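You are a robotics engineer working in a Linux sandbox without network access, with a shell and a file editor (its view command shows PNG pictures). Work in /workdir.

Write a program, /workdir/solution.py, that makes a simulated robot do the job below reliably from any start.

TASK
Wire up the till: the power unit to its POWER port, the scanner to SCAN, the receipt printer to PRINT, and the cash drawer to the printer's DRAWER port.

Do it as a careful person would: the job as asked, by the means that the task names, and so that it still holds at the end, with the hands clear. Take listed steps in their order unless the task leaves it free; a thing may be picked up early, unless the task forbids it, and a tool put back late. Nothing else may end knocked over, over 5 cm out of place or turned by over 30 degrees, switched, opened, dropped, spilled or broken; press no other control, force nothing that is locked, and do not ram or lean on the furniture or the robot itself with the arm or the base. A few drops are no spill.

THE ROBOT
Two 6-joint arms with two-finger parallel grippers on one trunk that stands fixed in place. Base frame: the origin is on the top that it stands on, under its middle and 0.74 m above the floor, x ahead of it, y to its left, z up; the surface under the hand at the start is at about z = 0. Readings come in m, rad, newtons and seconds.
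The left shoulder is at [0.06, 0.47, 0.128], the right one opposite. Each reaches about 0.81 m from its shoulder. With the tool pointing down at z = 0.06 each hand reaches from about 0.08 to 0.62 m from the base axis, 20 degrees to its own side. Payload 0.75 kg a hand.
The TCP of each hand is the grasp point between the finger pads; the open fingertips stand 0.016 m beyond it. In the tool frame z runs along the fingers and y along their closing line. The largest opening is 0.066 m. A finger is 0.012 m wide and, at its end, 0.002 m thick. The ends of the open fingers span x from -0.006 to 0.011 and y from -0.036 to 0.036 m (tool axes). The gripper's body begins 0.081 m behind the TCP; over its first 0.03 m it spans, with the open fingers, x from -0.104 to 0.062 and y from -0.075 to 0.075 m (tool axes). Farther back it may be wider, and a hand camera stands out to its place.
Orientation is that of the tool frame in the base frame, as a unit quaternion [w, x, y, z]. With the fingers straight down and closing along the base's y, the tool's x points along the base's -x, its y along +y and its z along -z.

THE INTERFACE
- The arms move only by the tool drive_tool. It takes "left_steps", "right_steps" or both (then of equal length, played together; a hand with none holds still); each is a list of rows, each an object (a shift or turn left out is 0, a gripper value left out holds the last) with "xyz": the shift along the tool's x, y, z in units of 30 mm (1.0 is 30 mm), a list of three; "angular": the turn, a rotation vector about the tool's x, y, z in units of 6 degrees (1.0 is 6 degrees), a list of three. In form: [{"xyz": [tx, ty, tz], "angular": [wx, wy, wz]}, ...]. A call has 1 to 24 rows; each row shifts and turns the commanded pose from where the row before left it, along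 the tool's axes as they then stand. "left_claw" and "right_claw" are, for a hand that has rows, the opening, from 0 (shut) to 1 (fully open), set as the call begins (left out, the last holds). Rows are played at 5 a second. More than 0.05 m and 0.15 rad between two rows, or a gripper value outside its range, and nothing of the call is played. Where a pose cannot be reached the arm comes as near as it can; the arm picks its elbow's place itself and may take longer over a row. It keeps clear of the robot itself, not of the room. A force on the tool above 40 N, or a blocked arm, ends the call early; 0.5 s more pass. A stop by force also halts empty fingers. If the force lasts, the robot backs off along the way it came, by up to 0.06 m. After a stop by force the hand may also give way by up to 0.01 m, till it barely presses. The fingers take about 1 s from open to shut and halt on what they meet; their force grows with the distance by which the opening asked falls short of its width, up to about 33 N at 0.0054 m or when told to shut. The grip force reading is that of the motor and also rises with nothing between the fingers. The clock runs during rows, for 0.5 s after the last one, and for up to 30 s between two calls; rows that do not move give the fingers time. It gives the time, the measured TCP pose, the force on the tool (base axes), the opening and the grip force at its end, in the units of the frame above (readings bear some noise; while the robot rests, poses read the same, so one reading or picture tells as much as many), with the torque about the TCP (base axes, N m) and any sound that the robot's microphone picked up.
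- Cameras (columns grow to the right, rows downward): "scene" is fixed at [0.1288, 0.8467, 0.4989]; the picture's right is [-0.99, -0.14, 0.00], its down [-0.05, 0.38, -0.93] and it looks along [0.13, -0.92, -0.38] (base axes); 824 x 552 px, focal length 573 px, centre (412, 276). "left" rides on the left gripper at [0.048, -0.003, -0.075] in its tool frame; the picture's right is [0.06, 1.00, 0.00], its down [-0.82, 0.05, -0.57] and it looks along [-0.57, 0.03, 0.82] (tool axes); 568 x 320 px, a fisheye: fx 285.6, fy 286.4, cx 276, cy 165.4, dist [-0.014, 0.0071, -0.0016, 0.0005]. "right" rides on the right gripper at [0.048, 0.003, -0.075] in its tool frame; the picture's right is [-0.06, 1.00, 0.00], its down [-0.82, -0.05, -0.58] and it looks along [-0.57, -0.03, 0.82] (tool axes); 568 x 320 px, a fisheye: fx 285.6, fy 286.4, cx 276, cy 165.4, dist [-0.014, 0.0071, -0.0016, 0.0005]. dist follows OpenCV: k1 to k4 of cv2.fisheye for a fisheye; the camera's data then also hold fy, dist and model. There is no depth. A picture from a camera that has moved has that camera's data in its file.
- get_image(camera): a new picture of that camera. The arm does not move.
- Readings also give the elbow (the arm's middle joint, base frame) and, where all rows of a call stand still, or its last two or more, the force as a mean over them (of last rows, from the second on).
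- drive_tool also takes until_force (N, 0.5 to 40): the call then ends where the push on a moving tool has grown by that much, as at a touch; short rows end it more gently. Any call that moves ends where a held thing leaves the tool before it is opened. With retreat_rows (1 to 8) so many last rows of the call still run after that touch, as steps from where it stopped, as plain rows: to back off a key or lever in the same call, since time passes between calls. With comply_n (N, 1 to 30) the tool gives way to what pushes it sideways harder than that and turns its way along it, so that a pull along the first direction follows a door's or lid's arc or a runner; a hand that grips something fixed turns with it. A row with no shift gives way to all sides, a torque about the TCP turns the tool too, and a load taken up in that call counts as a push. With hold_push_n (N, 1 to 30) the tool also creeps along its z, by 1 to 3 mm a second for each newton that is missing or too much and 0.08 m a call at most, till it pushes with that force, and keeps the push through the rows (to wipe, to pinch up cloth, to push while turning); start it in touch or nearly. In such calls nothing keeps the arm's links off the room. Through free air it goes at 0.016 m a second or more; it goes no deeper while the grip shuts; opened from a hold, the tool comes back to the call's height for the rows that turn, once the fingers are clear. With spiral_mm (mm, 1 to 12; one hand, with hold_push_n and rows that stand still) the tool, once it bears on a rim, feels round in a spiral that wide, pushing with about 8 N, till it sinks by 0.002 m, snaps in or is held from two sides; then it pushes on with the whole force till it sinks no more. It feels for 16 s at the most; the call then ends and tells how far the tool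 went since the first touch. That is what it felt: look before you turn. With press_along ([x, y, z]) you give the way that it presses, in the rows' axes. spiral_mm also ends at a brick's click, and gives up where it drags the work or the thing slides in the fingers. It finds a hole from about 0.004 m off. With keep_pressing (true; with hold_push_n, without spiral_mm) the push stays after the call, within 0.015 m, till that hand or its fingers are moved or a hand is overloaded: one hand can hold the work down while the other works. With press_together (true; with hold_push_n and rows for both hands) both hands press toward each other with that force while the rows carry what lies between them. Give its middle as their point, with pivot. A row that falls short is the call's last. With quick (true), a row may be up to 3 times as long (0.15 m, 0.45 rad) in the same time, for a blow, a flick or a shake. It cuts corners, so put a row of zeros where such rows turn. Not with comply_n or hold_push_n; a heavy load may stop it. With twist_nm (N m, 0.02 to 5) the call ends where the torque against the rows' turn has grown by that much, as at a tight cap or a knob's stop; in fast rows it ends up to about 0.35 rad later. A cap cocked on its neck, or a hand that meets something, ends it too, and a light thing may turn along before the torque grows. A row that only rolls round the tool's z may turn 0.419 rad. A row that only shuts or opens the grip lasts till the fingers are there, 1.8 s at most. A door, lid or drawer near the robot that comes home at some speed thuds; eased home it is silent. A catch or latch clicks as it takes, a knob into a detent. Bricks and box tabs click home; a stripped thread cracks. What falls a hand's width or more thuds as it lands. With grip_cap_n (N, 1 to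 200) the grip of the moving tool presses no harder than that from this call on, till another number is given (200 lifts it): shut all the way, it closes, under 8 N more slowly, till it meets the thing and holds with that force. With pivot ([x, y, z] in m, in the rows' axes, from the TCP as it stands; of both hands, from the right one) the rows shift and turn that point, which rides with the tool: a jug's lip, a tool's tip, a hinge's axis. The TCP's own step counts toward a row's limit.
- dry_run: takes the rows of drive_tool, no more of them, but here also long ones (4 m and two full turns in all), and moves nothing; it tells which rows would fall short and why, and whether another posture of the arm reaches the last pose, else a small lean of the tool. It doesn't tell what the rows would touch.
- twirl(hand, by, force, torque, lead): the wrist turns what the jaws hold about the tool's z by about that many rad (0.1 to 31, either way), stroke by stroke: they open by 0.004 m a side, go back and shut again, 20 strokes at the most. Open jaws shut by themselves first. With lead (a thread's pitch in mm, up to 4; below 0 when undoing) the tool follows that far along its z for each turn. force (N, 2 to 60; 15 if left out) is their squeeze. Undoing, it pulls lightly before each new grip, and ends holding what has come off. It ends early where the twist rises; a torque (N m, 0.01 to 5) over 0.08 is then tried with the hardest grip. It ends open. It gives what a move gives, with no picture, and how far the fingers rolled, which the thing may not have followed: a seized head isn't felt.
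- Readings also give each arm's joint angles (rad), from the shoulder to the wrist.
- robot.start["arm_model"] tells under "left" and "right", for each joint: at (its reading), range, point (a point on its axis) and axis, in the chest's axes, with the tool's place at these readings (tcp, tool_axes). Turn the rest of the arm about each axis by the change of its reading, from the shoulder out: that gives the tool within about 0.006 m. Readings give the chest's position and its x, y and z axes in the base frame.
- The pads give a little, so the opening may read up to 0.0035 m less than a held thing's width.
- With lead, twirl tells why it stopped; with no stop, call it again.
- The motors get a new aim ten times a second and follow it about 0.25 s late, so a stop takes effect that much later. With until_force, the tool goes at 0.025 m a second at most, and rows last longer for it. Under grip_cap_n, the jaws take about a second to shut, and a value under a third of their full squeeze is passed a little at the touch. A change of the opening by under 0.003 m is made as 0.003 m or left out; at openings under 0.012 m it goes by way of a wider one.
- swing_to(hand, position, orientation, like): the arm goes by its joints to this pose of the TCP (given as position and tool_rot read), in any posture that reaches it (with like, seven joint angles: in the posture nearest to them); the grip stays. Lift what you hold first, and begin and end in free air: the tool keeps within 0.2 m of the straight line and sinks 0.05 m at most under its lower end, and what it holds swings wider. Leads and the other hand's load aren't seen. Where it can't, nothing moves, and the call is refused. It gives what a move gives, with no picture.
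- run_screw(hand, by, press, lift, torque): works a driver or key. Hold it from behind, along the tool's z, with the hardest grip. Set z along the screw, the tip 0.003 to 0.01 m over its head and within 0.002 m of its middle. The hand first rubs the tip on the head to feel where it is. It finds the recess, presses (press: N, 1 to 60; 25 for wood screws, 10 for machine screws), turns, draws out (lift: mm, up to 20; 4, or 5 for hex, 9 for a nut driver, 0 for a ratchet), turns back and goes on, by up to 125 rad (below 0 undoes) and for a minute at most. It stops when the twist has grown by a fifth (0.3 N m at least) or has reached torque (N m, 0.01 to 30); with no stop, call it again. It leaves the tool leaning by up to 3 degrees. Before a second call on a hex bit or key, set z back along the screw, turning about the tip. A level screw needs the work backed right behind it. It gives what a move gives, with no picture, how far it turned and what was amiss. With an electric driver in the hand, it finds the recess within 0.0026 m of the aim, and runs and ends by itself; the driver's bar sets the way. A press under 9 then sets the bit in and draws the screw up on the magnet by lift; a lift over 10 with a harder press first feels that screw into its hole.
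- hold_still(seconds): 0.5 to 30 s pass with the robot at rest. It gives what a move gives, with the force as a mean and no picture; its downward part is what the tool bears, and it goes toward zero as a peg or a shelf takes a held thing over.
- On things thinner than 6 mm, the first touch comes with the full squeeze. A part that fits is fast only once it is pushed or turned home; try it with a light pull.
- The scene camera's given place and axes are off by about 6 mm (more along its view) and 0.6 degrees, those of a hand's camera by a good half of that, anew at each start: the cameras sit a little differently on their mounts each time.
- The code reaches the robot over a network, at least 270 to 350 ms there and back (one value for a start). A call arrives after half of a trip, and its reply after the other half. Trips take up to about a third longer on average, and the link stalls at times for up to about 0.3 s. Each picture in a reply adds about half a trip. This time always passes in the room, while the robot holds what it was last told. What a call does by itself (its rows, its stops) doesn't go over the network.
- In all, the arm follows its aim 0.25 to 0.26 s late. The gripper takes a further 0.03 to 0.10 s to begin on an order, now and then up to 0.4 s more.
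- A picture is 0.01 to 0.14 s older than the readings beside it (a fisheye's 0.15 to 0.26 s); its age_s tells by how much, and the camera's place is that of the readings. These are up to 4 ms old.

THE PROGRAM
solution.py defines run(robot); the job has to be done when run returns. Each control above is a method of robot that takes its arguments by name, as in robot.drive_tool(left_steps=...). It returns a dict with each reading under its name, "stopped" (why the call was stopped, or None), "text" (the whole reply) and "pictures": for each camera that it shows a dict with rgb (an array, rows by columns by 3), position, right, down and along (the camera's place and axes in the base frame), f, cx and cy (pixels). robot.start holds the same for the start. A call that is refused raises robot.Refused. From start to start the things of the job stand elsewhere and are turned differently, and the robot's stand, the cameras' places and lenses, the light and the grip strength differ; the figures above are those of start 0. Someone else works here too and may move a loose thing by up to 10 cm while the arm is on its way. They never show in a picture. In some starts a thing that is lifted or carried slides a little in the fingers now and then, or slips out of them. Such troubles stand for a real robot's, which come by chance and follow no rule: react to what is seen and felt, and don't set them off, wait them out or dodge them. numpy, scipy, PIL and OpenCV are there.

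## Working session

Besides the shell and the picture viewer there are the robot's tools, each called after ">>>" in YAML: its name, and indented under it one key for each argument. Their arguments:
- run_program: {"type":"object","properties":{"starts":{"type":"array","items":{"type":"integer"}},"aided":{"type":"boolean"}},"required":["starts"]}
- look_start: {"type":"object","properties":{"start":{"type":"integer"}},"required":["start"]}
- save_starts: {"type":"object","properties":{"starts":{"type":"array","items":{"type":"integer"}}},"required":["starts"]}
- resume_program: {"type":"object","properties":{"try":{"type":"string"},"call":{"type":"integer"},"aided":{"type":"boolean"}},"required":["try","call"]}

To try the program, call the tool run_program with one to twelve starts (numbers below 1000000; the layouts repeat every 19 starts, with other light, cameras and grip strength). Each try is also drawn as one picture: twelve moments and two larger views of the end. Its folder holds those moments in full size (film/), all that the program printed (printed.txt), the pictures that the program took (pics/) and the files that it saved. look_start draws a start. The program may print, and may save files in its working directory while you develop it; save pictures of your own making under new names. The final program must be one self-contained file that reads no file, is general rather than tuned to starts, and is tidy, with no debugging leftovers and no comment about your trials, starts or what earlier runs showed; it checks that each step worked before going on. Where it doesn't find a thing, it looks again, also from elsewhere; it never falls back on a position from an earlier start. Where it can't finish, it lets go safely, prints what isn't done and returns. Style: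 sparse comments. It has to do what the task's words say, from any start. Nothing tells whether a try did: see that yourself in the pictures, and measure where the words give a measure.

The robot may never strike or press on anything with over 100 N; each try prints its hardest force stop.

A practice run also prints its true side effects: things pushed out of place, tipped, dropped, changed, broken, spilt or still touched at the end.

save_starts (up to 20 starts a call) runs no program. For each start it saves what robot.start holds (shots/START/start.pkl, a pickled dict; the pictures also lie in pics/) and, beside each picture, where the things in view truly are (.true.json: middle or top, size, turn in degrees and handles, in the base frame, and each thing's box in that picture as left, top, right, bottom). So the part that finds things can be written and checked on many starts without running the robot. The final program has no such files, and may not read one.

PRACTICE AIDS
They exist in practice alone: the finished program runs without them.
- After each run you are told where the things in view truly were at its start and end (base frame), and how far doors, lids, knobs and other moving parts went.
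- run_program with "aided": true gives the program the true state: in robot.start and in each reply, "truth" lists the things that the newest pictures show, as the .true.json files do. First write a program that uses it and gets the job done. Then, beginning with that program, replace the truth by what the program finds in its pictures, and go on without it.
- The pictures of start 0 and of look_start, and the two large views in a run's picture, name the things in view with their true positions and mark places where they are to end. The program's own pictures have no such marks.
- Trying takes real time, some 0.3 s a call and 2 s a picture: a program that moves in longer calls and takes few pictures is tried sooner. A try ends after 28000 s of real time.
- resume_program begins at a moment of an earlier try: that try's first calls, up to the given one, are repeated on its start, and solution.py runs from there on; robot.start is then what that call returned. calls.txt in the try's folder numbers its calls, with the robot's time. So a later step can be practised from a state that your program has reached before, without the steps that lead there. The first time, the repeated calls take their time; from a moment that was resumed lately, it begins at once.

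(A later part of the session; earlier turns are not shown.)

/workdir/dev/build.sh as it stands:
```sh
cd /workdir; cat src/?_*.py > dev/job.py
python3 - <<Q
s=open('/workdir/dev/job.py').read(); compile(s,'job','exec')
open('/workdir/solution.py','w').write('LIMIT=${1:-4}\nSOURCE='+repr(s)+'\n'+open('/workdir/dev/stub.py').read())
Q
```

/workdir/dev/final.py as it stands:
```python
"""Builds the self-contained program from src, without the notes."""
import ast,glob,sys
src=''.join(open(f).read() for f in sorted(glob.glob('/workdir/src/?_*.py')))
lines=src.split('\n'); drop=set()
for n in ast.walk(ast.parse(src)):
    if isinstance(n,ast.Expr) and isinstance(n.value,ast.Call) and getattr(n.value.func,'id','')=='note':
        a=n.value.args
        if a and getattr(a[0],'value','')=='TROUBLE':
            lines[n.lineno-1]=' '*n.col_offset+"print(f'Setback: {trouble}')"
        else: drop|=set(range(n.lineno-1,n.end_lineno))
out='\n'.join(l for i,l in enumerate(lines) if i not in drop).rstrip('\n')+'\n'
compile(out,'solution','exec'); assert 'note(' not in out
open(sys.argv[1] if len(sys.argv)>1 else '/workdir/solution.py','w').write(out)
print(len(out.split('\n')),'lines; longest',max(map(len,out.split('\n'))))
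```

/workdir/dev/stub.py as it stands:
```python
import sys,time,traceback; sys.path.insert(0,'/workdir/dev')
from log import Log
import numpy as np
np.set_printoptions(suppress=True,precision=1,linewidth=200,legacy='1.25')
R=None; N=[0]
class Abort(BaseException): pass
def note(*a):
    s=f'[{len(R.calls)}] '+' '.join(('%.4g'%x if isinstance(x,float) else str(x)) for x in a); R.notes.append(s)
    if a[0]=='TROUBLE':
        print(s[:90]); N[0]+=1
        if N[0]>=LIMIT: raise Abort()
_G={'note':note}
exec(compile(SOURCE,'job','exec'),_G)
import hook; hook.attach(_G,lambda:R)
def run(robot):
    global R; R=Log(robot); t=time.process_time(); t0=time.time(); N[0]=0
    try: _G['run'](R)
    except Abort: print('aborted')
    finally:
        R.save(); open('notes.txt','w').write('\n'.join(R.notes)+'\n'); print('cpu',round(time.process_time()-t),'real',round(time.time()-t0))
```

>>> resume_program:
  try: "036_start189"
  call: 237

```text
start 189: the program ran to its end; ended at 913 s after 260 calls; force stops 0; side effects: none; picture: runs/046_start189/film.png
truly, at the start (base frame, m): red lead middle [0.306, 0.09, 0.004]; red plug middle [0.287, 0.311, 0.008], turned -6.0 degrees; red plug middle [0.354, -0.129, 0.008], turned -176.0 degrees; yellow lead middle [0.361, -0.259, 0.003]; yellow plug middle [0.358, -0.033, 0.008], turned 1.0 degrees; yellow plug middle [0.364, -0.485, 0.008], turned -179.0 degrees; blue lead middle [0.324, 0.097, 0.003]; blue plug middle [0.347, 0.317, 0.008], turned 0.0 degrees; blue plug middle [0.31, -0.124, 0.008], turned -171.0 degrees; black lead middle [0.321, -0.13, 0.004]; black plug middle [0.346, 0.093, 0.008], turned -6.0 degrees; black plug middle [0.295, -0.353, 0.008], turned 172.0 degrees
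truly, at the end (base frame, m): red lead middle [0.267, 0.249, 0.014]; red plug middle [0.366, 0.385, 0.032], turned -90.0 degrees; red plug middle [0.367, 0.145, 0.032], turned -89.0 degrees; yellow lead middle [0.251, -0.235, 0.015]; yellow plug middle [0.369, -0.168, 0.032], turned -90.0 degrees; yellow plug middle [0.369, -0.3, 0.032], turned -90.0 degrees; blue lead middle [0.256, 0.162, 0.014]; blue plug middle [0.367, 0.27, 0.032], turned -89.0 degrees; blue plug middle [0.367, 0.075, 0.032], turned -90.0 degrees; black lead middle [0.265, -0.091, 0.019]; black plug middle [0.367, 0.005, 0.032], turned 91.0 degrees; black plug middle [0.367, -0.102, 0.032], turned 91.0 degrees; front fence middle [0.338, 0.594, 0.029], turned 0.0 degrees; lane divider middle [0.368, 0.642, 0.038], turned -90.0 degrees; fittings block middle [0.338, 0.642, 0.01], turned -90.0 degrees
[24] TROUBLE the fingers do not hold the plug alone and squarely
[46] TROUBLE the fingers do not hold the plug alone and squarely
{'PRINT', 'PRINTER', 'POWER', 'SCAN', 'SCANNER', 'LOCK', 'OUT', 'DRAWER'}
```

```bash
cd /workdir/dev; grep -E "roll|TROUBLE|grasp|hold|options|pull" ../runs/046_start189/notes.txt | cut -c1-170
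```

```text
[10] options [(6.2, 'l', [0.253, 0.063], 58, 'PRINT'), (6.5, 'r', [0.253, 0.063], 58, 'PRINT'), (25.4, 'l', [0.335, -0.282], -11, 'PRINTER'), (14.4, 'r', [0.335, -0.282],
[15] grasp black PRINT left [253.5  65.3   7.3] 57.17 0 [57.2 32.   0. ]
[24] hold 7 0 0.0138 0
[24] TROUBLE the fingers do not hold the plug alone and squarely
[32] options [(11.1, 'l', [0.254, 0.064], 56, 'PRINT'), (11.4, 'r', [0.254, 0.064], 56, 'PRINT'), (25.4, 'l', [0.335, -0.282], -10, 'PRINTER'), (14.4, 'r', [0.335, -0.282
[37] grasp black PRINT left [254.1  66.3   6.9] 55.45 4.81 [43.4 32.   0. ]
[46] hold 1 0 0.0138 0
[46] TROUBLE the fingers do not hold the plug alone and squarely
[59] roll right [260.  120.    7.5] 100.6 [ 335.6 -281.9    6.4]
[67] roll gap 0.0138
[78] options [(7.4, 'l', [0.259, 0.117], 90, 'PRINT'), (7.9, 'r', [0.259, 0.117], 90, 'PRINT'), (29.5, 'l', [0.335, -0.325], -70, 'PRINTER'), (19.3, 'r', [0.335, -0.325],
[83] grasp black PRINT left [259.9 115.3   6.7] 89.61 0 [89.6 32.   0. ]
[93] hold 31 0 0.0159 0.001515
[117] options [(14.8, 'l', [0.336, -0.324], -58, 'PRINTER'), (3.6, 'r', [0.336, -0.324], -58, 'PRINTER')]
[121] grasp black PRINTER right [ 336.6 -322.2    6.5] -58.2 0 [-58.2  32.    0. ]
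[130] hold 34 0 0.0159 0.0009118
[151] options [(18.2, 'l', [0.361, -0.031], 90, 'DRAWER'), (14.2, 'r', [0.361, -0.031], 90, 'DRAWER'), (21.2, 'l', [0.371, -0.481], -86, 'LOCK'), (11.0, 'r', [0.371, -0.4
[156] grasp yellow LOCK right [ 372.  -480.8    4.9] -88.71 4.522 [-100.7   16.     8. ]
[165] hold 32 0 0.0159 0.002396
[188] options [(14.7, 'l', [0.362, 0.002], 50, 'DRAWER'), (12.1, 'r', [0.362, 0.002], 50, 'DRAWER')]
[192] grasp yellow DRAWER right [364.1   4.6   6.3] 49.82 inf None
[194] pull [306.6 -35.4   7.5] 34.82
[200] pulling 0.0021 [ 0.9  1.1 -2.7]
[201] pulling 0.0021 [ 0.6  0.  -3.3]
[202] pulling 0.0021 [ 3.7  4.5 -1. ]
[203] pulling 0.0021 [1.5 0.8 1.6]
[207] options [(14.7, 'l', [0.299, -0.027], 36, 'DRAWER'), (3.5, 'r', [0.299, -0.027], 36, 'DRAWER')]
[211] grasp yellow DRAWER right [300.  -27.2   6.3] 36.25 0.209 [36.2 32.   0. ]
[220] hold 33 0 0.0159 0.00104
```

View /workdir/runs/046_start189/film.png

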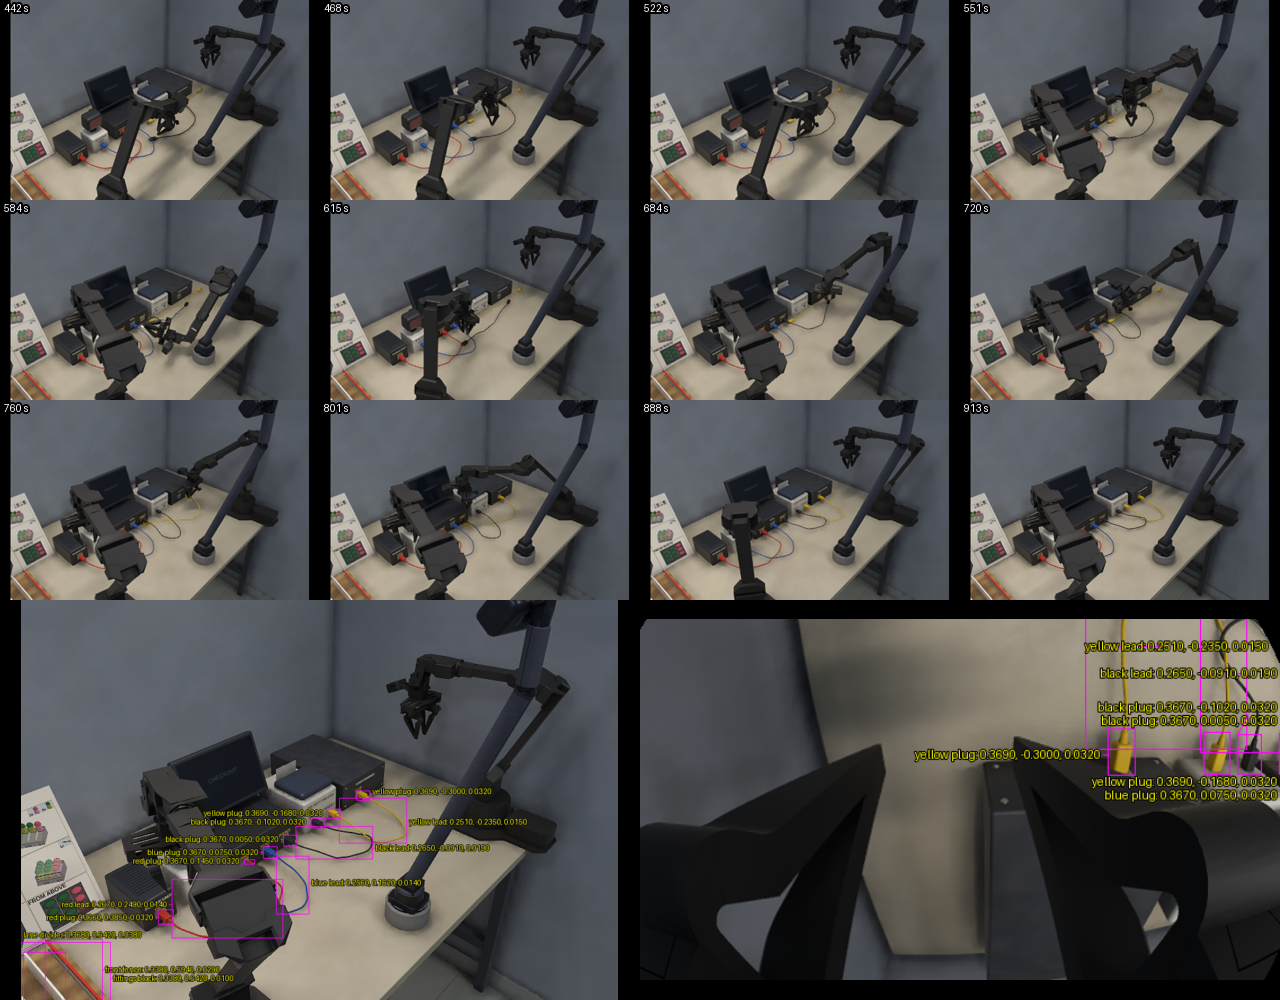

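```bash
cd /workdir; python3 dev/final.py dev/final_v3.py; sh dev/build.sh 25
```

```text
1625 lines; longest 120
```

>>> run_program:
  starts: [208,288,145,147,149,150,160,163,171,175,176,177]

```text
start 208: the program ran to its end; ended at 2986 s after 1386 calls; force stops 1, the hardest at 46 N; side effects: none; picture: runs/047_start208/film.png
truly, at the start (base frame, m): red lead middle [0.306, 0.09, 0.004]; red plug middle [0.287, 0.311, 0.008], turned -6.0 degrees; red plug middle [0.354, -0.129, 0.008], turned -176.0 degrees; yellow lead middle [0.361, -0.259, 0.003]; yellow plug middle [0.358, -0.033, 0.008], turned 1.0 degrees; yellow plug middle [0.364, -0.485, 0.008], turned -179.0 degrees; blue lead middle [0.324, 0.097, 0.003]; blue plug middle [0.347, 0.317, 0.008], turned 0.0 degrees; blue plug middle [0.31, -0.124, 0.008], turned -171.0 degrees; black lead middle [0.321, -0.13, 0.004]; black plug middle [0.346, 0.093, 0.008], turned -6.0 degrees; black plug middle [0.295, -0.353, 0.008], turned 172.0 degrees
truly, at the end (base frame, m): red lead middle [0.264, 0.255, 0.014]; red plug middle [0.367, 0.385, 0.032], turned -90.0 degrees; red plug middle [0.367, 0.145, 0.031], turned -90.0 degrees; yellow lead middle [0.251, -0.244, 0.016]; yellow plug middle [0.369, -0.168, 0.033], turned -90.0 degrees; yellow plug middle [0.369, -0.3, 0.032], turned -89.0 degrees; blue lead middle [0.321, 0.089, 0.018]; blue plug middle [0.246, 0.008, 0.009], turned -150.0 degrees; blue plug middle [0.367, 0.076, 0.032], turned -92.0 degrees; black lead middle [0.322, -0.004, 0.025]; black plug middle [0.366, 0.005, 0.032], turned -89.0 degrees; black plug middle [0.367, -0.102, 0.032], turned 89.0 degrees; front fence middle [0.338, 0.594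, 0.029], turned 0.0 degrees; price ticket middle [0.213, 0.66, 0.03], turned -90.0 degrees; price ticket middle [0.263, 0.66, 0.03], turned -90.0 degrees; lane divider middle [0.368, 0.642, 0.038], turned -90.0 degrees
[120] TROUBLE the fingers do not hold the plug alone and squarely
[159] TROUBLE the fingers do not hold the plug alone and squarely
[177] TROUBLE the fingers do not hold the plug alone and squarely
[231] TROUBLE the fingers do not hold the plug alone and squarely
[267] TROUBLE the fingers do not hold the plug alone and squarely
[308] TROUBLE the fingers do not hold the plug alone and squarely
[399] TROUBLE the fingers do not hold the plug alone and squarely
[436] TROUBLE the fingers do not hold the plug alone and squarely
[454] TROUBLE the fingers do not hold the plug alone and squarely
[491] TROUBLE the fingers do not hold the plug alone and squarely
[533] TROUBLE the fingers do not hold the plug alone and squarely
[555] TROUBLE the fingers do not hold the plug alone and squarely
[752] TROUBLE no plug is home in PRINT
[790] TROUBLE the fingers do not hold the plug alone and squarely
[808] TROUBLE the fingers do not hold the plug alone and squarely
[910] TROUBLE the fingers do not hold the plug alone and squarely
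[930] TROUBLE the fingers do not hold the plug alone and squarely
[969] TROUBLE the fingers do not hold the plug alone and squarely
[990] TROUBLE the fingers do not hold the plug alone and squarely
[1071] TROUBLE the plug is not where it was seen
[1230] TROUBLE the plug is not where it was seen
[1281] TROUBLE the plug is not where it was seen
[1332] TROUBLE the plug is not where it was seen
[1385] TROUBLE the plug is not where it was seen
[1386] TROUBLE stopped in row 6 (right hand): the force on the tool passed its limit at 46
aborted
cpu 370 real 3346

start 288: the program ran to its end; ended at 766 s after 464 calls; force stops 0; side effects: none; picture: runs/047_start288/film.png
truly, at the start (base frame, m): red lead middle [0.236, 0.061, 0.003]; red plug middle [0.255, 0.284, 0.008], turned -5.0 degrees; red plug middle [0.216, -0.163, 0.008], turned 175.0 degrees; yellow lead middle [0.154, -0.087, 0.003]; yellow plug middle [0.163, 0.139, 0.008], turned -2.0 degrees; yellow plug middle [0.145, -0.312, 0.008], turned 178.0 degrees; blue lead middle [0.111, 0.109, 0.003]; blue plug middle [0.153, 0.329, 0.008], turned -12.0 degrees; blue plug middle [0.082, -0.112, 0.008], turned 174.0 degrees; black lead middle [0.043, -0.118, 0.003]; black plug middle [0.075, 0.104, 0.008], turned -8.0 degrees; black plug middle [0.012, -0.34, 0.008], turned 172.0 degrees
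truly, at the end (base frame, m): red lead middle [0.164, 0.26, 0.013]; red plug middle [0.267, 0.385, 0.032], turned -90.0 degrees; red plug middle [0.267, 0.145, 0.032], turned -90.0 degrees; yellow lead middle [0.151, -0.228, 0.014]; yellow plug middle [0.269, -0.168, 0.032], turned -90.0 degrees; yellow plug middle [0.269, -0.3, 0.032], turned -90.0 degrees; blue lead middle [0.157, 0.164, 0.015]; blue plug middle [0.267, 0.27, 0.032], turned -90.0 degrees; blue plug middle [0.267, 0.075, 0.032], turned -89.0 degrees; black lead middle [0.164, -0.093, 0.016]; black plug middle [0.266, 0.004, 0.032], turned -86.0 degrees; black plug middle [0.267, -0.102, 0.032], turned -89.0 degrees; front fence middle [0.238, 0.594, 0.029], turned 0.0 degrees; fittings block middle [0.238, 0.642, 0.01], turned -90.0 degrees; display leaflet middle [0.512, 0.65, 0.133], turned -90.0 degrees
All four leads are plugged in.
cpu 62 real 986

start 145: the program ran to its end; ended at 686 s after 418 calls; force stops 0; side effects: none; picture: runs/047_start145/film.png
truly, at the start (base frame, m): red lead middle [0.339, 0.041, 0.003]; red plug middle [0.323, 0.265, 0.008], turned 4.0 degrees; red plug middle [0.354, -0.183, 0.008], turned -178.0 degrees; yellow lead middle [0.336, -0.217, 0.003]; yellow plug middle [0.327, 0.009, 0.008], turned 0.0 degrees; yellow plug middle [0.352, -0.443, 0.008], turned -177.0 degrees; blue lead middle [0.238, 0.119, 0.003]; blue plug middle [0.249, 0.343, 0.008], turned -3.0 degrees; blue plug middle [0.229, -0.105, 0.008], turned 177.0 degrees; black lead middle [0.172, -0.076, 0.003]; black plug middle [0.164, 0.148, 0.008], turned 2.0 degrees; black plug middle [0.179, -0.3, 0.008], turned -178.0 degrees
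truly, at the end (base frame, m): red lead middle [0.262, 0.258, 0.014]; red plug middle [0.366, 0.385, 0.032], turned -90.0 degrees; red plug middle [0.367, 0.145, 0.032], turned -90.0 degrees; yellow lead middle [0.253, -0.255, 0.013]; yellow plug middle [0.369, -0.168, 0.033], turned -90.0 degrees; yellow plug middle [0.369, -0.3, 0.032], turned -90.0 degrees; blue lead middle [0.255, 0.172, 0.016]; blue plug middle [0.367, 0.27, 0.032], turned -90.0 degrees; blue plug middle [0.367, 0.075, 0.033], turned -90.0 degrees; black lead middle [0.251, -0.049, 0.016]; black plug middle [0.367, 0.005, 0.032], turned -91.0 degrees; black plug middle [0.367, -0.102, 0.033], turned -89.0 degrees; front fence middle [0.338, 0.594, 0.029], turned 0.0 degrees; price ticket middle [0.213, 0.66, 0.03], turned -90.0 degrees; price ticket middle [0.263, 0.66, 0.03], turned -90.0 degrees; lane divider middle [0.368, 0.642, 0.038], turned -90.0 degrees
All four leads are plugged in.
cpu 55 real 899

start 147: the program ran to its end; ended at 711 s after 411 calls; force stops 0; side effects: none; picture: runs/047_start147/film.png
truly, at the start (base frame, m): red lead middle [0.314, 0.228, 0.003]; red plug middle [0.313, 0.452, 0.008], turned -1.0 degrees; red plug middle [0.308, 0.003, 0.008], turned 173.0 degrees; yellow lead middle [0.247, -0.18, 0.003]; yellow plug middle [0.251, 0.046, 0.008], turned -1.0 degrees; yellow plug middle [0.243, -0.406, 0.008], turned 179.0 degrees; blue lead middle [0.305, 0.102, 0.003]; blue plug middle [0.265, 0.323, 0.008], turned 10.0 degrees; blue plug middle [0.348, -0.118, 0.008], turned -169.0 degrees; black lead middle [0.119, -0.025, 0.003]; black plug middle [0.145, 0.197, 0.008], turned -7.0 degrees; black plug middle [0.092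, -0.248, 0.008], turned 173.0 degrees
truly, at the end (base frame, m): red lead middle [0.263, 0.261, 0.015]; red plug middle [0.367, 0.385, 0.032], turned -90.0 degrees; red plug middle [0.367, 0.145, 0.032], turned -90.0 degrees; yellow lead middle [0.251, -0.243, 0.015]; yellow plug middle [0.369, -0.168, 0.033], turned -90.0 degrees; yellow plug middle [0.369, -0.3, 0.032], turned -90.0 degrees; blue lead middle [0.255, 0.167, 0.015]; blue plug middle [0.367, 0.27, 0.032], turned -89.0 degrees; blue plug middle [0.367, 0.075, 0.033], turned -90.0 degrees; black lead middle [0.251, -0.055, 0.015]; black plug middle [0.367, 0.005, 0.032], turned -89.0 degrees; black plug middle [0.367, -0.102, 0.033], turned -90.0 degrees
[244] TROUBLE the fingers do not hold the plug alone and squarely
All four leads are plugged in.
cpu 53 real 876

start 149: the program ran to its end; ended at 685 s after 395 calls; force stops 0; side effects: none; picture: runs/047_start149/film.png
truly, at the start (base frame, m): red lead middle [0.315, 0.228, 0.003]; red plug middle [0.278, 0.449, 0.008], turned 10.0 degrees; red plug middle [0.353, 0.007, 0.008], turned -170.0 degrees; yellow lead middle [0.271, -0.097, 0.003]; yellow plug middle [0.286, 0.128, 0.008], turned -4.0 degrees; yellow plug middle [0.256, -0.323, 0.008], turned 176.0 degrees; blue lead middle [0.256, 0.001, 0.003]; blue plug middle [0.276, 0.224, 0.008], turned -5.0 degrees; blue plug middle [0.238, -0.222, 0.008], turned 175.0 degrees; black lead middle [0.152, -0.057, 0.003]; black plug middle [0.136, 0.166, 0.008], turned 4.0 degrees; black plug middle [0.167, -0.281, 0.008], turned -176.0 degrees
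truly, at the end (base frame, m): red lead middle [0.263, 0.259, 0.015]; red plug middle [0.367, 0.385, 0.032], turned -90.0 degrees; red plug middle [0.367, 0.145, 0.032], turned -90.0 degrees; yellow lead middle [0.251, -0.244, 0.016]; yellow plug middle [0.369, -0.168, 0.033], turned -89.0 degrees; yellow plug middle [0.369, -0.3, 0.032], turned -90.0 degrees; blue lead middle [0.256, 0.166, 0.015]; blue plug middle [0.367, 0.27, 0.032], turned -90.0 degrees; blue plug middle [0.367, 0.075, 0.032], turned -90.0 degrees; black lead middle [0.251, -0.053, 0.015]; black plug middle [0.367, 0.005, 0.032], turned -90.0 degrees; black plug middle [0.367, -0.102, 0.032], turned -90.0 degrees
[83] TROUBLE the fingers do not hold the plug alone and squarely
All four leads are plugged in.
cpu 51 real 890

start 150: the program ran to its end; ended at 790 s after 421 calls; force stops 0; side effects: none; picture: runs/047_start150/film.png
truly, at the start (base frame, m): red lead middle [0.32, 0.128, 0.003]; red plug middle [0.31, 0.352, 0.008], turned 3.0 degrees; red plug middle [0.33, -0.096, 0.008], turned -177.0 degrees; yellow lead middle [0.311, -0.261, 0.003]; yellow plug middle [0.264, -0.04, 0.008], turned 12.0 degrees; yellow plug middle [0.357, -0.482, 0.008], turned -168.0 degrees; blue lead middle [0.194, 0.093, 0.003]; blue plug middle [0.166, 0.315, 0.008], turned 7.0 degrees; blue plug middle [0.223, -0.129, 0.008], turned -173.0 degrees; black lead middle [0.191, -0.075, 0.003]; black plug middle [0.163, 0.147, 0.008], turned 7.0 degrees; black plug middle [0.22, -0.297, 0.008], turned -173.0 degrees
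truly, at the end (base frame, m): red lead middle [0.262, 0.26, 0.014]; red plug middle [0.366, 0.385, 0.032], turned -89.0 degrees; red plug middle [0.367, 0.145, 0.032], turned -90.0 degrees; yellow lead middle [0.251, -0.239, 0.016]; yellow plug middle [0.369, -0.168, 0.032], turned -90.0 degrees; yellow plug middle [0.369, -0.3, 0.033], turned -90.0 degrees; blue lead middle [0.255, 0.171, 0.015]; blue plug middle [0.367, 0.27, 0.032], turned -90.0 degrees; blue plug middle [0.367, 0.075, 0.033], turned -90.0 degrees; black lead middle [0.251, -0.05, 0.015]; black plug middle [0.367, 0.005, 0.032], turned -91.0 degrees; black plug middle [0.367, -0.102, 0.032], turned -90.0 degrees; front fence middle [0.338, 0.594, 0.029], turned 0.0 degrees; lane divider middle [0.368, 0.642, 0.038], turned -90.0 degrees; fittings block middle [0.338, 0.642, 0.01], turned -90.0 degrees; lane divider middle [0.368, 0.69, 0.038], turned -90.0 degrees
All four leads are plugged in.
cpu 67 real 937

start 160: the program ran to its end; ended at 622 s after 350 calls; force stops 0; side effects: none; picture: runs/047_start160/film.png
truly, at the start (base frame, m): red lead middle [0.33, 0.148, 0.003]; red plug middle [0.311, 0.371, 0.008], turned 5.0 degrees; red plug middle [0.349, -0.075, 0.008], turned -175.0 degrees; yellow lead middle [0.287, -0.169, 0.003]; yellow plug middle [0.28, 0.057, 0.008], turned 2.0 degrees; yellow plug middle [0.294, -0.395, 0.008], turned -178.0 degrees; blue lead middle [0.25, 0.025, 0.003]; blue plug middle [0.203, 0.244, 0.008], turned 12.0 degrees; blue plug middle [0.297, -0.194, 0.008], turned -168.0 degrees; black lead middle [0.185, -0.11, 0.003]; black plug middle [0.179, 0.114, 0.008], turned 2.0 degrees; black plug middle [0.191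, -0.334, 0.008], turned -178.0 degrees
truly, at the end (base frame, m): red lead middle [0.263, 0.261, 0.014]; red plug middle [0.367, 0.385, 0.032], turned -90.0 degrees; red plug middle [0.367, 0.145, 0.032], turned -90.0 degrees; yellow lead middle [0.251, -0.243, 0.015]; yellow plug middle [0.369, -0.168, 0.033], turned -90.0 degrees; yellow plug middle [0.369, -0.3, 0.032], turned -90.0 degrees; blue lead middle [0.255, 0.168, 0.016]; blue plug middle [0.367, 0.27, 0.032], turned -90.0 degrees; blue plug middle [0.367, 0.075, 0.033], turned -90.0 degrees; black lead middle [0.251, -0.057, 0.015]; black plug middle [0.367, 0.005, 0.032], turned -89.0 degrees; black plug middle [0.367, -0.102, 0.032], turned -90.0 degrees
All four leads are plugged in.
cpu 37 real 803

start 163: the program ran to its end; ended at 813 s after 448 calls; force stops 0; side effects: none; picture: runs/047_start163/film.png
truly, at the start (base frame, m): red lead middle [0.331, 0.162, 0.003]; red plug middle [0.341, 0.386, 0.008], turned -3.0 degrees; red plug middle [0.32, -0.062, 0.008], turned 177.0 degrees; yellow lead middle [0.284, -0.113, 0.003]; yellow plug middle [0.288, 0.109, 0.008], turned 7.0 degrees; yellow plug middle [0.289, -0.333, 0.008], turned -166.0 degrees; blue lead middle [0.224, 0.097, 0.003]; blue plug middle [0.288, 0.312, 0.008], turned -16.0 degrees; blue plug middle [0.161, -0.117, 0.008], turned 163.0 degrees; black lead middle [0.271, 0.009, 0.005]; black plug middle [0.216, 0.226, 0.008], turned 20.0 degrees; black plug middle [0.302, -0.212, 0.008], turned -177.0 degrees
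truly, at the end (base frame, m): red lead middle [0.263, 0.259, 0.014]; red plug middle [0.367, 0.385, 0.032], turned -90.0 degrees; red plug middle [0.367, 0.145, 0.032], turned -90.0 degrees; yellow lead middle [0.251, -0.238, 0.014]; yellow plug middle [0.369, -0.168, 0.033], turned -90.0 degrees; yellow plug middle [0.369, -0.3, 0.032], turned -90.0 degrees; blue lead middle [0.262, 0.148, 0.016]; blue plug middle [0.367, 0.27, 0.032], turned -89.0 degrees; blue plug middle [0.367, 0.075, 0.032], turned -89.0 degrees; black lead middle [0.27, -0.099, 0.015]; black plug middle [0.367, 0.005, 0.032], turned -90.0 degrees; black plug middle [0.367, -0.102, 0.032], turned -89.0 degrees
[79] TROUBLE the fingers did not get down
All four leads are plugged in.
cpu 63 real 1049

start 171: the program ran to its end; ended at 663 s after 387 calls; force stops 0; side effects: none; picture: runs/047_start171/film.png
truly, at the start (base frame, m): red lead middle [0.338, 0.09, 0.003]; red plug middle [0.338, 0.315, 0.008], turned 0.0 degrees; red plug middle [0.332, -0.134, 0.008], turned 176.0 degrees; yellow lead middle [0.334, -0.257, 0.003]; yellow plug middle [0.35, -0.033, 0.008], turned 3.0 degrees; yellow plug middle [0.309, -0.481, 0.008], turned 175.0 degrees; blue lead middle [0.259, -0.041, 0.003]; blue plug middle [0.224, 0.18, 0.008], turned 9.0 degrees; blue plug middle [0.295, -0.262, 0.008], turned -171.0 degrees; black lead middle [0.178, -0.15, 0.003]; black plug middle [0.15, 0.072, 0.008], turned 7.0 degrees; black plug middle [0.206, -0.372, 0.008], turned -173.0 degrees
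truly, at the end (base frame, m): red lead middle [0.263, 0.26, 0.014]; red plug middle [0.367, 0.385, 0.032], turned -90.0 degrees; red plug middle [0.367, 0.145, 0.032], turned -90.0 degrees; yellow lead middle [0.251, -0.245, 0.016]; yellow plug middle [0.369, -0.168, 0.033], turned -90.0 degrees; yellow plug middle [0.369, -0.3, 0.032], turned -90.0 degrees; blue lead middle [0.255, 0.171, 0.015]; blue plug middle [0.367, 0.27, 0.032], turned -90.0 degrees; blue plug middle [0.367, 0.075, 0.032], turned -90.0 degrees; black lead middle [0.251, -0.051, 0.015]; black plug middle [0.367, 0.006, 0.032], turned -92.0 degrees; black plug middle [0.367, -0.102, 0.032], turned -89.0 degrees
All four leads are plugged in.
cpu 45 real 871

start 175: the program ran to its end; ended at 769 s after 426 calls; force stops 0; side effects: none; picture: runs/047_start175/film.png
truly, at the start (base frame, m): red lead middle [0.335, 0.177, 0.003]; red plug middle [0.333, 0.402, 0.008], turned 0.0 degrees; red plug middle [0.336, -0.047, 0.008], turned -180.0 degrees; yellow lead middle [0.259, -0.18, 0.003]; yellow plug middle [0.271, 0.045, 0.008], turned -3.0 degrees; yellow plug middle [0.246, -0.406, 0.008], turned 177.0 degrees; blue lead middle [0.305, -0.038, 0.003]; blue plug middle [0.272, 0.183, 0.008], turned 9.0 degrees; blue plug middle [0.339, -0.26, 0.008], turned -171.0 degrees; black lead middle [0.119, -0.025, 0.003]; black plug middle [0.161, 0.195, 0.008], turned -11.0 degrees; black plug middle [0.076, -0.245, 0.008], turned 169.0 degrees; front fence middle [0.338, 0.544, 0.029], turned 0.0 degrees; lane divider middle [0.368, 0.592, 0.038], turned -90.0 degrees; price ticket middle [0.263, 0.61, 0.03], turned -90.0 degrees; lane divider middle [0.368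, 0.64, 0.038], turned -90.0 degrees
truly, at the end (base frame, m): red lead middle [0.266, 0.217, 0.014]; red plug middle [0.367, 0.335, 0.032], turned -91.0 degrees; red plug middle [0.367, 0.095, 0.032], turned -90.0 degrees; yellow lead middle [0.251, -0.279, 0.014]; yellow plug middle [0.369, -0.218, 0.032], turned -90.0 degrees; yellow plug middle [0.368, -0.35, 0.032], turned -90.0 degrees; blue lead middle [0.255, 0.119, 0.015]; blue plug middle [0.367, 0.22, 0.032], turned -90.0 degrees; blue plug middle [0.367, 0.025, 0.032], turned -90.0 degrees; black lead middle [0.263, -0.141, 0.016]; black plug middle [0.367, -0.046, 0.032], turned -88.0 degrees; black plug middle [0.367, -0.152, 0.032], turned -89.0 degrees; front fence middle [0.338, 0.544, 0.029], turned 0.0 degrees; lane divider middle [0.368, 0.592, 0.038], turned -90.0 degrees; fittings block middle [0.338, 0.592, 0.01], turned -90.0 degrees; display leaflet middle [0.611, 0.6, 0.133], turned -90.0 degrees
[80] TROUBLE the fingers did not get down
All four leads are plugged in.
cpu 54 real 950

start 176: the program ran to its end; ended at 623 s after 362 calls; force stops 0; side effects: none; picture: runs/047_start176/film.png
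truly, at the start (base frame, m): red lead middle [0.3, 0.099, 0.003]; red plug middle [0.276, 0.322, 0.008], turned 6.0 degrees; red plug middle [0.324, -0.124, 0.008], turned -174.0 degrees; yellow lead middle [0.178, -0.158, 0.004]; yellow plug middle [0.128, 0.062, 0.008], turned 9.0 degrees; yellow plug middle [0.237, -0.376, 0.008], turned -166.0 degrees; blue lead middle [0.228, 0.016, 0.003]; blue plug middle [0.248, 0.239, 0.008], turned -5.0 degrees; blue plug middle [0.21, -0.207, 0.008], turned 175.0 degrees; black lead middle [0.18, -0.043, 0.003]; black plug middle [0.191, 0.178, 0.008], turned 2.0 degrees; black plug middle [0.169, -0.261, 0.008], turned -168.0 degrees
truly, at the end (base frame, m): red lead middle [0.263, 0.261, 0.016]; red plug middle [0.367, 0.385, 0.032], turned -90.0 degrees; red plug middle [0.367, 0.145, 0.032], turned -90.0 degrees; yellow lead middle [0.251, -0.234, 0.014]; yellow plug middle [0.369, -0.168, 0.032], turned -91.0 degrees; yellow plug middle [0.369, -0.3, 0.032], turned -90.0 degrees; blue lead middle [0.255, 0.168, 0.014]; blue plug middle [0.367, 0.27, 0.032], turned -90.0 degrees; blue plug middle [0.367, 0.075, 0.033], turned -90.0 degrees; black lead middle [0.265, -0.087, 0.015]; black plug middle [0.367, 0.005, 0.032], turned -89.0 degrees; black plug middle [0.367, -0.103, 0.032], turned -88.0 degrees
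All four leads are plugged in.
cpu 40 real 838

start 177: the program ran to its end; ended at 727 s after 445 calls; force stops 0; side effects: none; picture: runs/047_start177/film.png
truly, at the start (base frame, m): red lead middle [0.275, 0.183, 0.003]; red plug middle [0.217, 0.399, 0.008], turned 15.0 degrees; red plug middle [0.332, -0.034, 0.008], turned -165.0 degrees; yellow lead middle [0.227, -0.199, 0.003]; yellow plug middle [0.249, 0.026, 0.008], turned -6.0 degrees; yellow plug middle [0.203, -0.423, 0.008], turned 174.0 degrees; blue lead middle [0.229, 0.01, 0.003]; blue plug middle [0.254, 0.233, 0.008], turned -5.0 degrees; blue plug middle [0.19, -0.21, 0.008], turned 165.0 degrees; black lead middle [0.128, -0.009, 0.003]; black plug middle [0.147, 0.214, 0.008], turned -5.0 degrees; black plug middle [0.109, -0.232, 0.008], turned 175.0 degrees
truly, at the end (base frame, m): red lead middle [0.263, 0.262, 0.015]; red plug middle [0.367, 0.385, 0.032], turned -90.0 degrees; red plug middle [0.367, 0.145, 0.032], turned -90.0 degrees; yellow lead middle [0.251, -0.234, 0.015]; yellow plug middle [0.369, -0.168, 0.033], turned -90.0 degrees; yellow plug middle [0.369, -0.3, 0.032], turned -90.0 degrees; blue lead middle [0.255, 0.169, 0.014]; blue plug middle [0.367, 0.27, 0.032], turned -89.0 degrees; blue plug middle [0.367, 0.075, 0.032], turned -90.0 degrees; black lead middle [0.266, -0.086, 0.016]; black plug middle [0.367, 0.005, 0.032], turned -90.0 degrees; black plug middle [0.367, -0.103, 0.032], turned -88.0 degrees
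[258] TROUBLE the fingers do not hold the plug alone and squarely
All four leads are plugged in.
cpu 58 real 924
```

```bash
cd /workdir/dev; grep -E "roll|TROUBLE|grasp|hold |options|pull |snag|aside|pinch" ../runs/047_start208/notes.txt | cut -c1-210 | head -110
```

```text
[32] options [(1.3, 'l', [0.289, 0.312], 84, 'OUT'), (17.0, 'r', [0.289, 0.312], 84, 'OUT'), (16.1, 'l', [0.359, -0.127], -86, 'POWER'), (20.7, 'r', [0.359, -0.127], -86, 'POWER')]
[36] grasp red OUT left [288.1 313.4   5.6] 84.52 0.002357 [84.5 32.   0. ]
[45] hold 32 0 0.0158 0.0008946
[68] options [(6.8, 'l', [0.337, -0.009], -78, 'POWER'), (14.5, 'r', [0.337, -0.009], -78, 'POWER')]
[72] grasp red POWER left [336.7 -10.    6.4] -77.77 3.116 [-77.8  28.    0. ]
[82] hold 38 0 0.016 0.002357
[105] options [(6.6, 'l', [0.349, 0.322], 80, 'SCANNER'), (17.3, 'r', [0.349, 0.322], 80, 'SCANNER'), (11.4, 'l', [0.308, -0.124], -92, 'SCAN'), (12.2, 'r', [0.308, -0.124], -92, 'SCAN')]
[110] grasp blue SCANNER left [347.1 322.6   5. ] 79.6 3.136 [ 79.6  32.  -16. ]
[120] hold 38 0 0.0162 0.001863
[120] TROUBLE the fingers do not hold the plug alone and squarely
[125] options [(11.5, 'l', [0.352, 0.324], 80, 'SCANNER'), (17.3, 'r', [0.352, 0.324], 80, 'SCANNER'), (11.6, 'l', [0.308, -0.126], -88, 'SCAN'), (12.4, 'r', [0.308, -0.126], -88, 'SCAN')]
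[130] grasp blue SCANNER left [350.2 324.1   4.9] 80.08 7.696 [56.1 32.  -8. ]
[130] snag 0
[130] pinch 2 0.1 [339.9 224.9   2. ] 80.08 [80.1 10.   0. ]
[134] pull [309.1 267.4   7.5] 54.08
[146] options [(2.9, 'l', [0.281, 0.302], 66, 'SCANNER'), (16.7, 'r', [0.281, 0.302], 66, 'SCANNER'), (9.9, 'l', [0.314, -0.095], -107, 'SCAN'), (11.3, 'r', [0.314, -0.095], -107, 'SCAN')]
[150] grasp blue SCANNER left [280.7 303.4   6.6] 65.96 0.02652 [66. 32.  0.]
[159] hold 7 0 0.0139 0
[159] TROUBLE the fingers do not hold the plug alone and squarely
[164] options [(8.7, 'l', [0.28, 0.304], 67, 'SCANNER'), (17.3, 'r', [0.28, 0.304], 67, 'SCANNER'), (11.7, 'l', [0.314, -0.095], -108, 'SCAN'), (12.7, 'r', [0.314, -0.095], -108, 'SCAN')]
[168] grasp blue SCANNER left [279.6 305.2   7.1] 67 4.882 [79. 32.  0.]
[177] hold 2 0 0.0139 0
[177] TROUBLE the fingers do not hold the plug alone and squarely
[187] roll left [ 260.  -100.     7.5] -92.53 [278.  306.2   7.6]
[195] roll gap 0.016
[200] options [(14.6, 'l', [0.277, 0.306], 77, 'SCANNER'), (18.6, 'r', [0.277, 0.306], 77, 'SCANNER'), (14.9, 'l', [0.318, -0.099], -111, 'SCAN'), (18.4, 'r', [0.318, -0.099], -111, 'SCAN')]
[204] grasp blue SCANNER left [276.7 307.4   6.9] 76.75 8.491 [88.7 32.   0. ]
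[204] snag 0
[204] pinch 0.8362 0.04 [268.4 268.3   2. ] 81.75 [81.7 10.   0. ]
[206] pull [266.3 258.5   7.5] 78
[218] options [(10.3, 'l', [0.258, 0.288], 83, 'SCANNER'), (18.6, 'r', [0.258, 0.288], 83, 'SCANNER'), (18.3, 'l', [0.318, -0.099], -112, 'SCAN'), (19.4, 'r', [0.318, -0.099], -112, 'SCAN')]
[222] grasp blue SCANNER left [257.  289.3   6.1] 82.54 6.317 [82.5 32.   0. ]
[231] hold 7 0 0.0139 0
[231] TROUBLE the fingers do not hold the plug alone and squarely
[236] options [(14.5, 'l', [0.257, 0.29], 84, 'SCANNER'), (18.4, 'r', [0.257, 0.29], 84, 'SCANNER'), (18.0, 'l', [0.318, -0.101], -111, 'SCAN'), (17.3, 'r', [0.318, -0.101], -111, 'SCAN')]
[240] grasp blue SCANNER left [255.3 291.1   6.8] 84 11.08 [96. 32.  0.]
[240] snag 0
[240] pinch 1.221 0.04 [252.  251.3   2. ] 89 [89. 10.  0.]
[242] pull [251.2 241.3   7.5] 85.25
[254] options [(11.5, 'l', [0.239, 0.275], 94, 'SCANNER'), (17.5, 'r', [0.239, 0.275], 94, 'SCANNER'), (17.7, 'l', [0.318, -0.1], -111, 'SCAN'), (15.3, 'r', [0.318, -0.1], -111, 'SCAN')]
[258] grasp blue SCANNER left [237.6 275.2   7.1] 94.41 4.409 [94.4 32.   0. ]
[267] hold 14 0 0.0139 0.004492
[267] TROUBLE the fingers do not hold the plug alone and squarely
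[279] roll left [ 280.  -140.     7.5] -84.26 [238.1 277.1   8.6]
[288] roll gap 0.0162
[295] options [(10.9, 'l', [0.238, 0.279], 97, 'SCANNER'), (19.3, 'r', [0.238, 0.279], 97, 'SCANNER'), (17.8, 'l', [0.319, -0.103], -110, 'SCAN'), (21.3, 'r', [0.319, -0.103], -110, 'SCAN')]
[299] grasp blue SCANNER left [236.5 278.2   9.6] 93.39 9.096 [93.4 32.   0. ]
[308] hold 13 0 0.0141 0.001708
[308] TROUBLE the fingers do not hold the plug alone and squarely
[313] options [(13.4, 'l', [0.238, 0.28], 93, 'SCANNER'), (16.8, 'r', [0.238, 0.28], 93, 'SCANNER'), (20.7, 'l', [0.32, -0.102], -111, 'SCAN'), (19.4, 'r', [0.32, -0.102], -111, 'SCAN')]
[317] grasp blue SCANNER left [236.6 280.9   6.5] 93.07 12.68 [93.1 32.   0. ]
[317] snag 0
[317] pinch 1.478 0.05 [242.7 231.5   2. ] 108.1 [108.1  10.    0. ]
[319] pull [242.8 231.3   7.5] 97.06
[332] options [(9.8, 'l', [0.295, 0.201], 108, 'PRINT'), (13.6, 'r', [0.295, 0.201], 108, 'PRINT'), (24.3, 'l', [0.32, -0.244], -97, 'PRINTER'), (15.4, 'r', [0.32, -0.244], -97, 'PRINTER')]
[337] grasp black PRINT left [294.  199.    6.1] 102.6 0.6667 [102.6  24.    0. ]
[347] hold 12 0 0.016 0.001007
[386] options [(14.6, 'l', [0.312, -0.257], -99, 'PRINTER'), (5.0, 'r', [0.312, -0.257], -99, 'PRINTER')]
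[390] grasp black PRINTER right [ 312.  -255.6    7.1] -99.55 1.333 [-99.5  28.    8. ]
[399] hold 15 0 0.0139 0.00317
[399] TROUBLE the fingers do not hold the plug alone and squarely
[404] options [(14.6, 'l', [0.315, -0.26], -97, 'PRINTER'), (9.3, 'r', [0.315, -0.26], -97, 'PRINTER')]
[408] grasp black PRINTER right [ 315.2 -258.6    7.5] -97.02 5.837 [-97.  28.   8.]
[408] snag 0
[408] pinch 2.133 0.04 [ 321.8 -219.3    2. ] -107 [-107.   10.    8.]
[408] pinch 2.333 0.05 [ 324.7 -209.7    2. ] -107 [-107.   10.    8.]
[408] pinch 2.533 0.06 [ 326.8 -199.9    2. ] -102 [-102.   10.    8.]
[410] pull [ 299.1 -211.3    7.5] -71.19
[423] options [(12.8, 'l', [0.269, -0.221], -101, 'PRINTER'), (3.7, 'r', [0.269, -0.221], -101, 'PRINTER')]
[427] grasp black PRINTER right [ 269.7 -219.8    7.8] -100.2 0.08989 [-100.2   32.     0. ]
[436] hold 24 0 0.0139 0.007073
[436] TROUBLE the fingers do not hold the plug alone and squarely
[441] options [(16.0, 'l', [0.269, -0.225], -107, 'PRINTER'), (9.2, 'r', [0.269, -0.225], -107, 'PRINTER')]
[445] grasp black PRINTER right [ 269.2 -223.3    8.1] -106.6 4.467 [-106.6   32.     0. ]
[454] hold 22 0 0.0139 0.006893
[454] TROUBLE the fingers do not hold the plug alone and squarely
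[459] options [(16.8, 'l', [0.269, -0.227], -110, 'PRINTER'), (13.4, 'r', [0.269, -0.227], -110, 'PRINTER')]
[463] grasp black PRINTER right [ 270.3 -225.9    7.9] -110 8.41 [-110.   24.    0.]
[463] snag 0
[463] pinch 0.9295 0.04 [ 284.8 -188.7    2. ] -115 [-115.   10.    0.]
[463] pinch 1.133 0.05 [ 289.  -179.6    2. ] -115 [-115.   10.    0.]
[463] pinch 1.323 0.06 [ 293.2 -170.6    2. ] -115 [-115.   10.    0.]
[463] pinch 1.505 0.07 [ 297.4 -161.5    2. ] -115 [-115.   10.    0.]
[463] pinch 1.738 0.04 [ 284.8 -188.7    2. ] -115 [-95.  10.   0.]
[465] pull [ 275.7 -176.2    7.5] -96.25
[478] options [(16.8, 'l', [0.264, -0.2], -108, 'PRINTER'), (11.4, 'r', [0.264, -0.2], -108, 'PRINTER')]
[482] grasp black PRINTER right [ 264.3 -199.     8.3] -107.9 6.46 [-107.9   32.     0. ]
[491] hold 3 0 0.0139 0
[491] TROUBLE the fingers do not hold the plug alone and squarely
[496] options [(17.7, 'l', [0.263, -0.202], -112, 'PRINTER'), (16.4, 'r', [0.263, -0.202], -112, 'PRINTER')]
[500] grasp black PRINTER right [ 263.4 -201.5    8.2] -111.7 11.26 [-111.7   24.     0. ]
[500] snag 0
[500] pinch 1.825 0.04 [ 279.  -164.7    2. ] -116.7 [223.3  10.    0. ]
[503] pull [ 270.4 -152.     7.5] -97.98
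[519] options [(18.5, 'l', [0.226, -0.146], -162, 'PRINTER'), (12.1, 'r', [0.226, -0.146], -162, 'PRINTER')]
[524] grasp black PRINTER right [ 224.8 -144.8    8.6] -159.8 4.186 [188.2  16.    8. ]
[533] hold 15 0 0.0139 0.004115
[533] TROUBLE the fingers do not hold the plug alone and squarely
[541] options [(20.2, 'l', [0.223, -0.145], -165, 'PRINTER'), (18.0, 'r', [0.223, -0.145], -165, 'PRINTER')]
[546] grasp black PRINTER right [ 221.6 -144.2    8.7] -162.7 8.735 [185.3  16.    8. ]
[555] hold 16 0 0.0139 0.003309
[555] TROUBLE the fingers do not hold the plug alone and squarely
[563] options [(21.0, 'l', [0.218, -0.147], -165, 'PRINTER'), (18.4, 'r', [0.218, -0.147], -165, 'PRINTER')]
[568] grasp black PRINTER right [ 218.  -145.4    8.7] -163.6 12.79 [184.4  16.    8. ]
[568] snag 0
[568] pinch 0.9772 0.04 [ 256.7 -135.8    2. ] -173.6 [186.4  10.    0. ]
[570] pull [ 266.5 -133.4    7.5] -166.1
[584] options [(16.1, 'l', [0.25, -0.148], -162, 'PRINTER'), (18.3, 'r', [0.25, -0.148], -162, 'PRINTER')]
[590] grasp black PRINTER left [ 248.7 -150.4    9.6] -162.5 inf None
[590] snag 0
```

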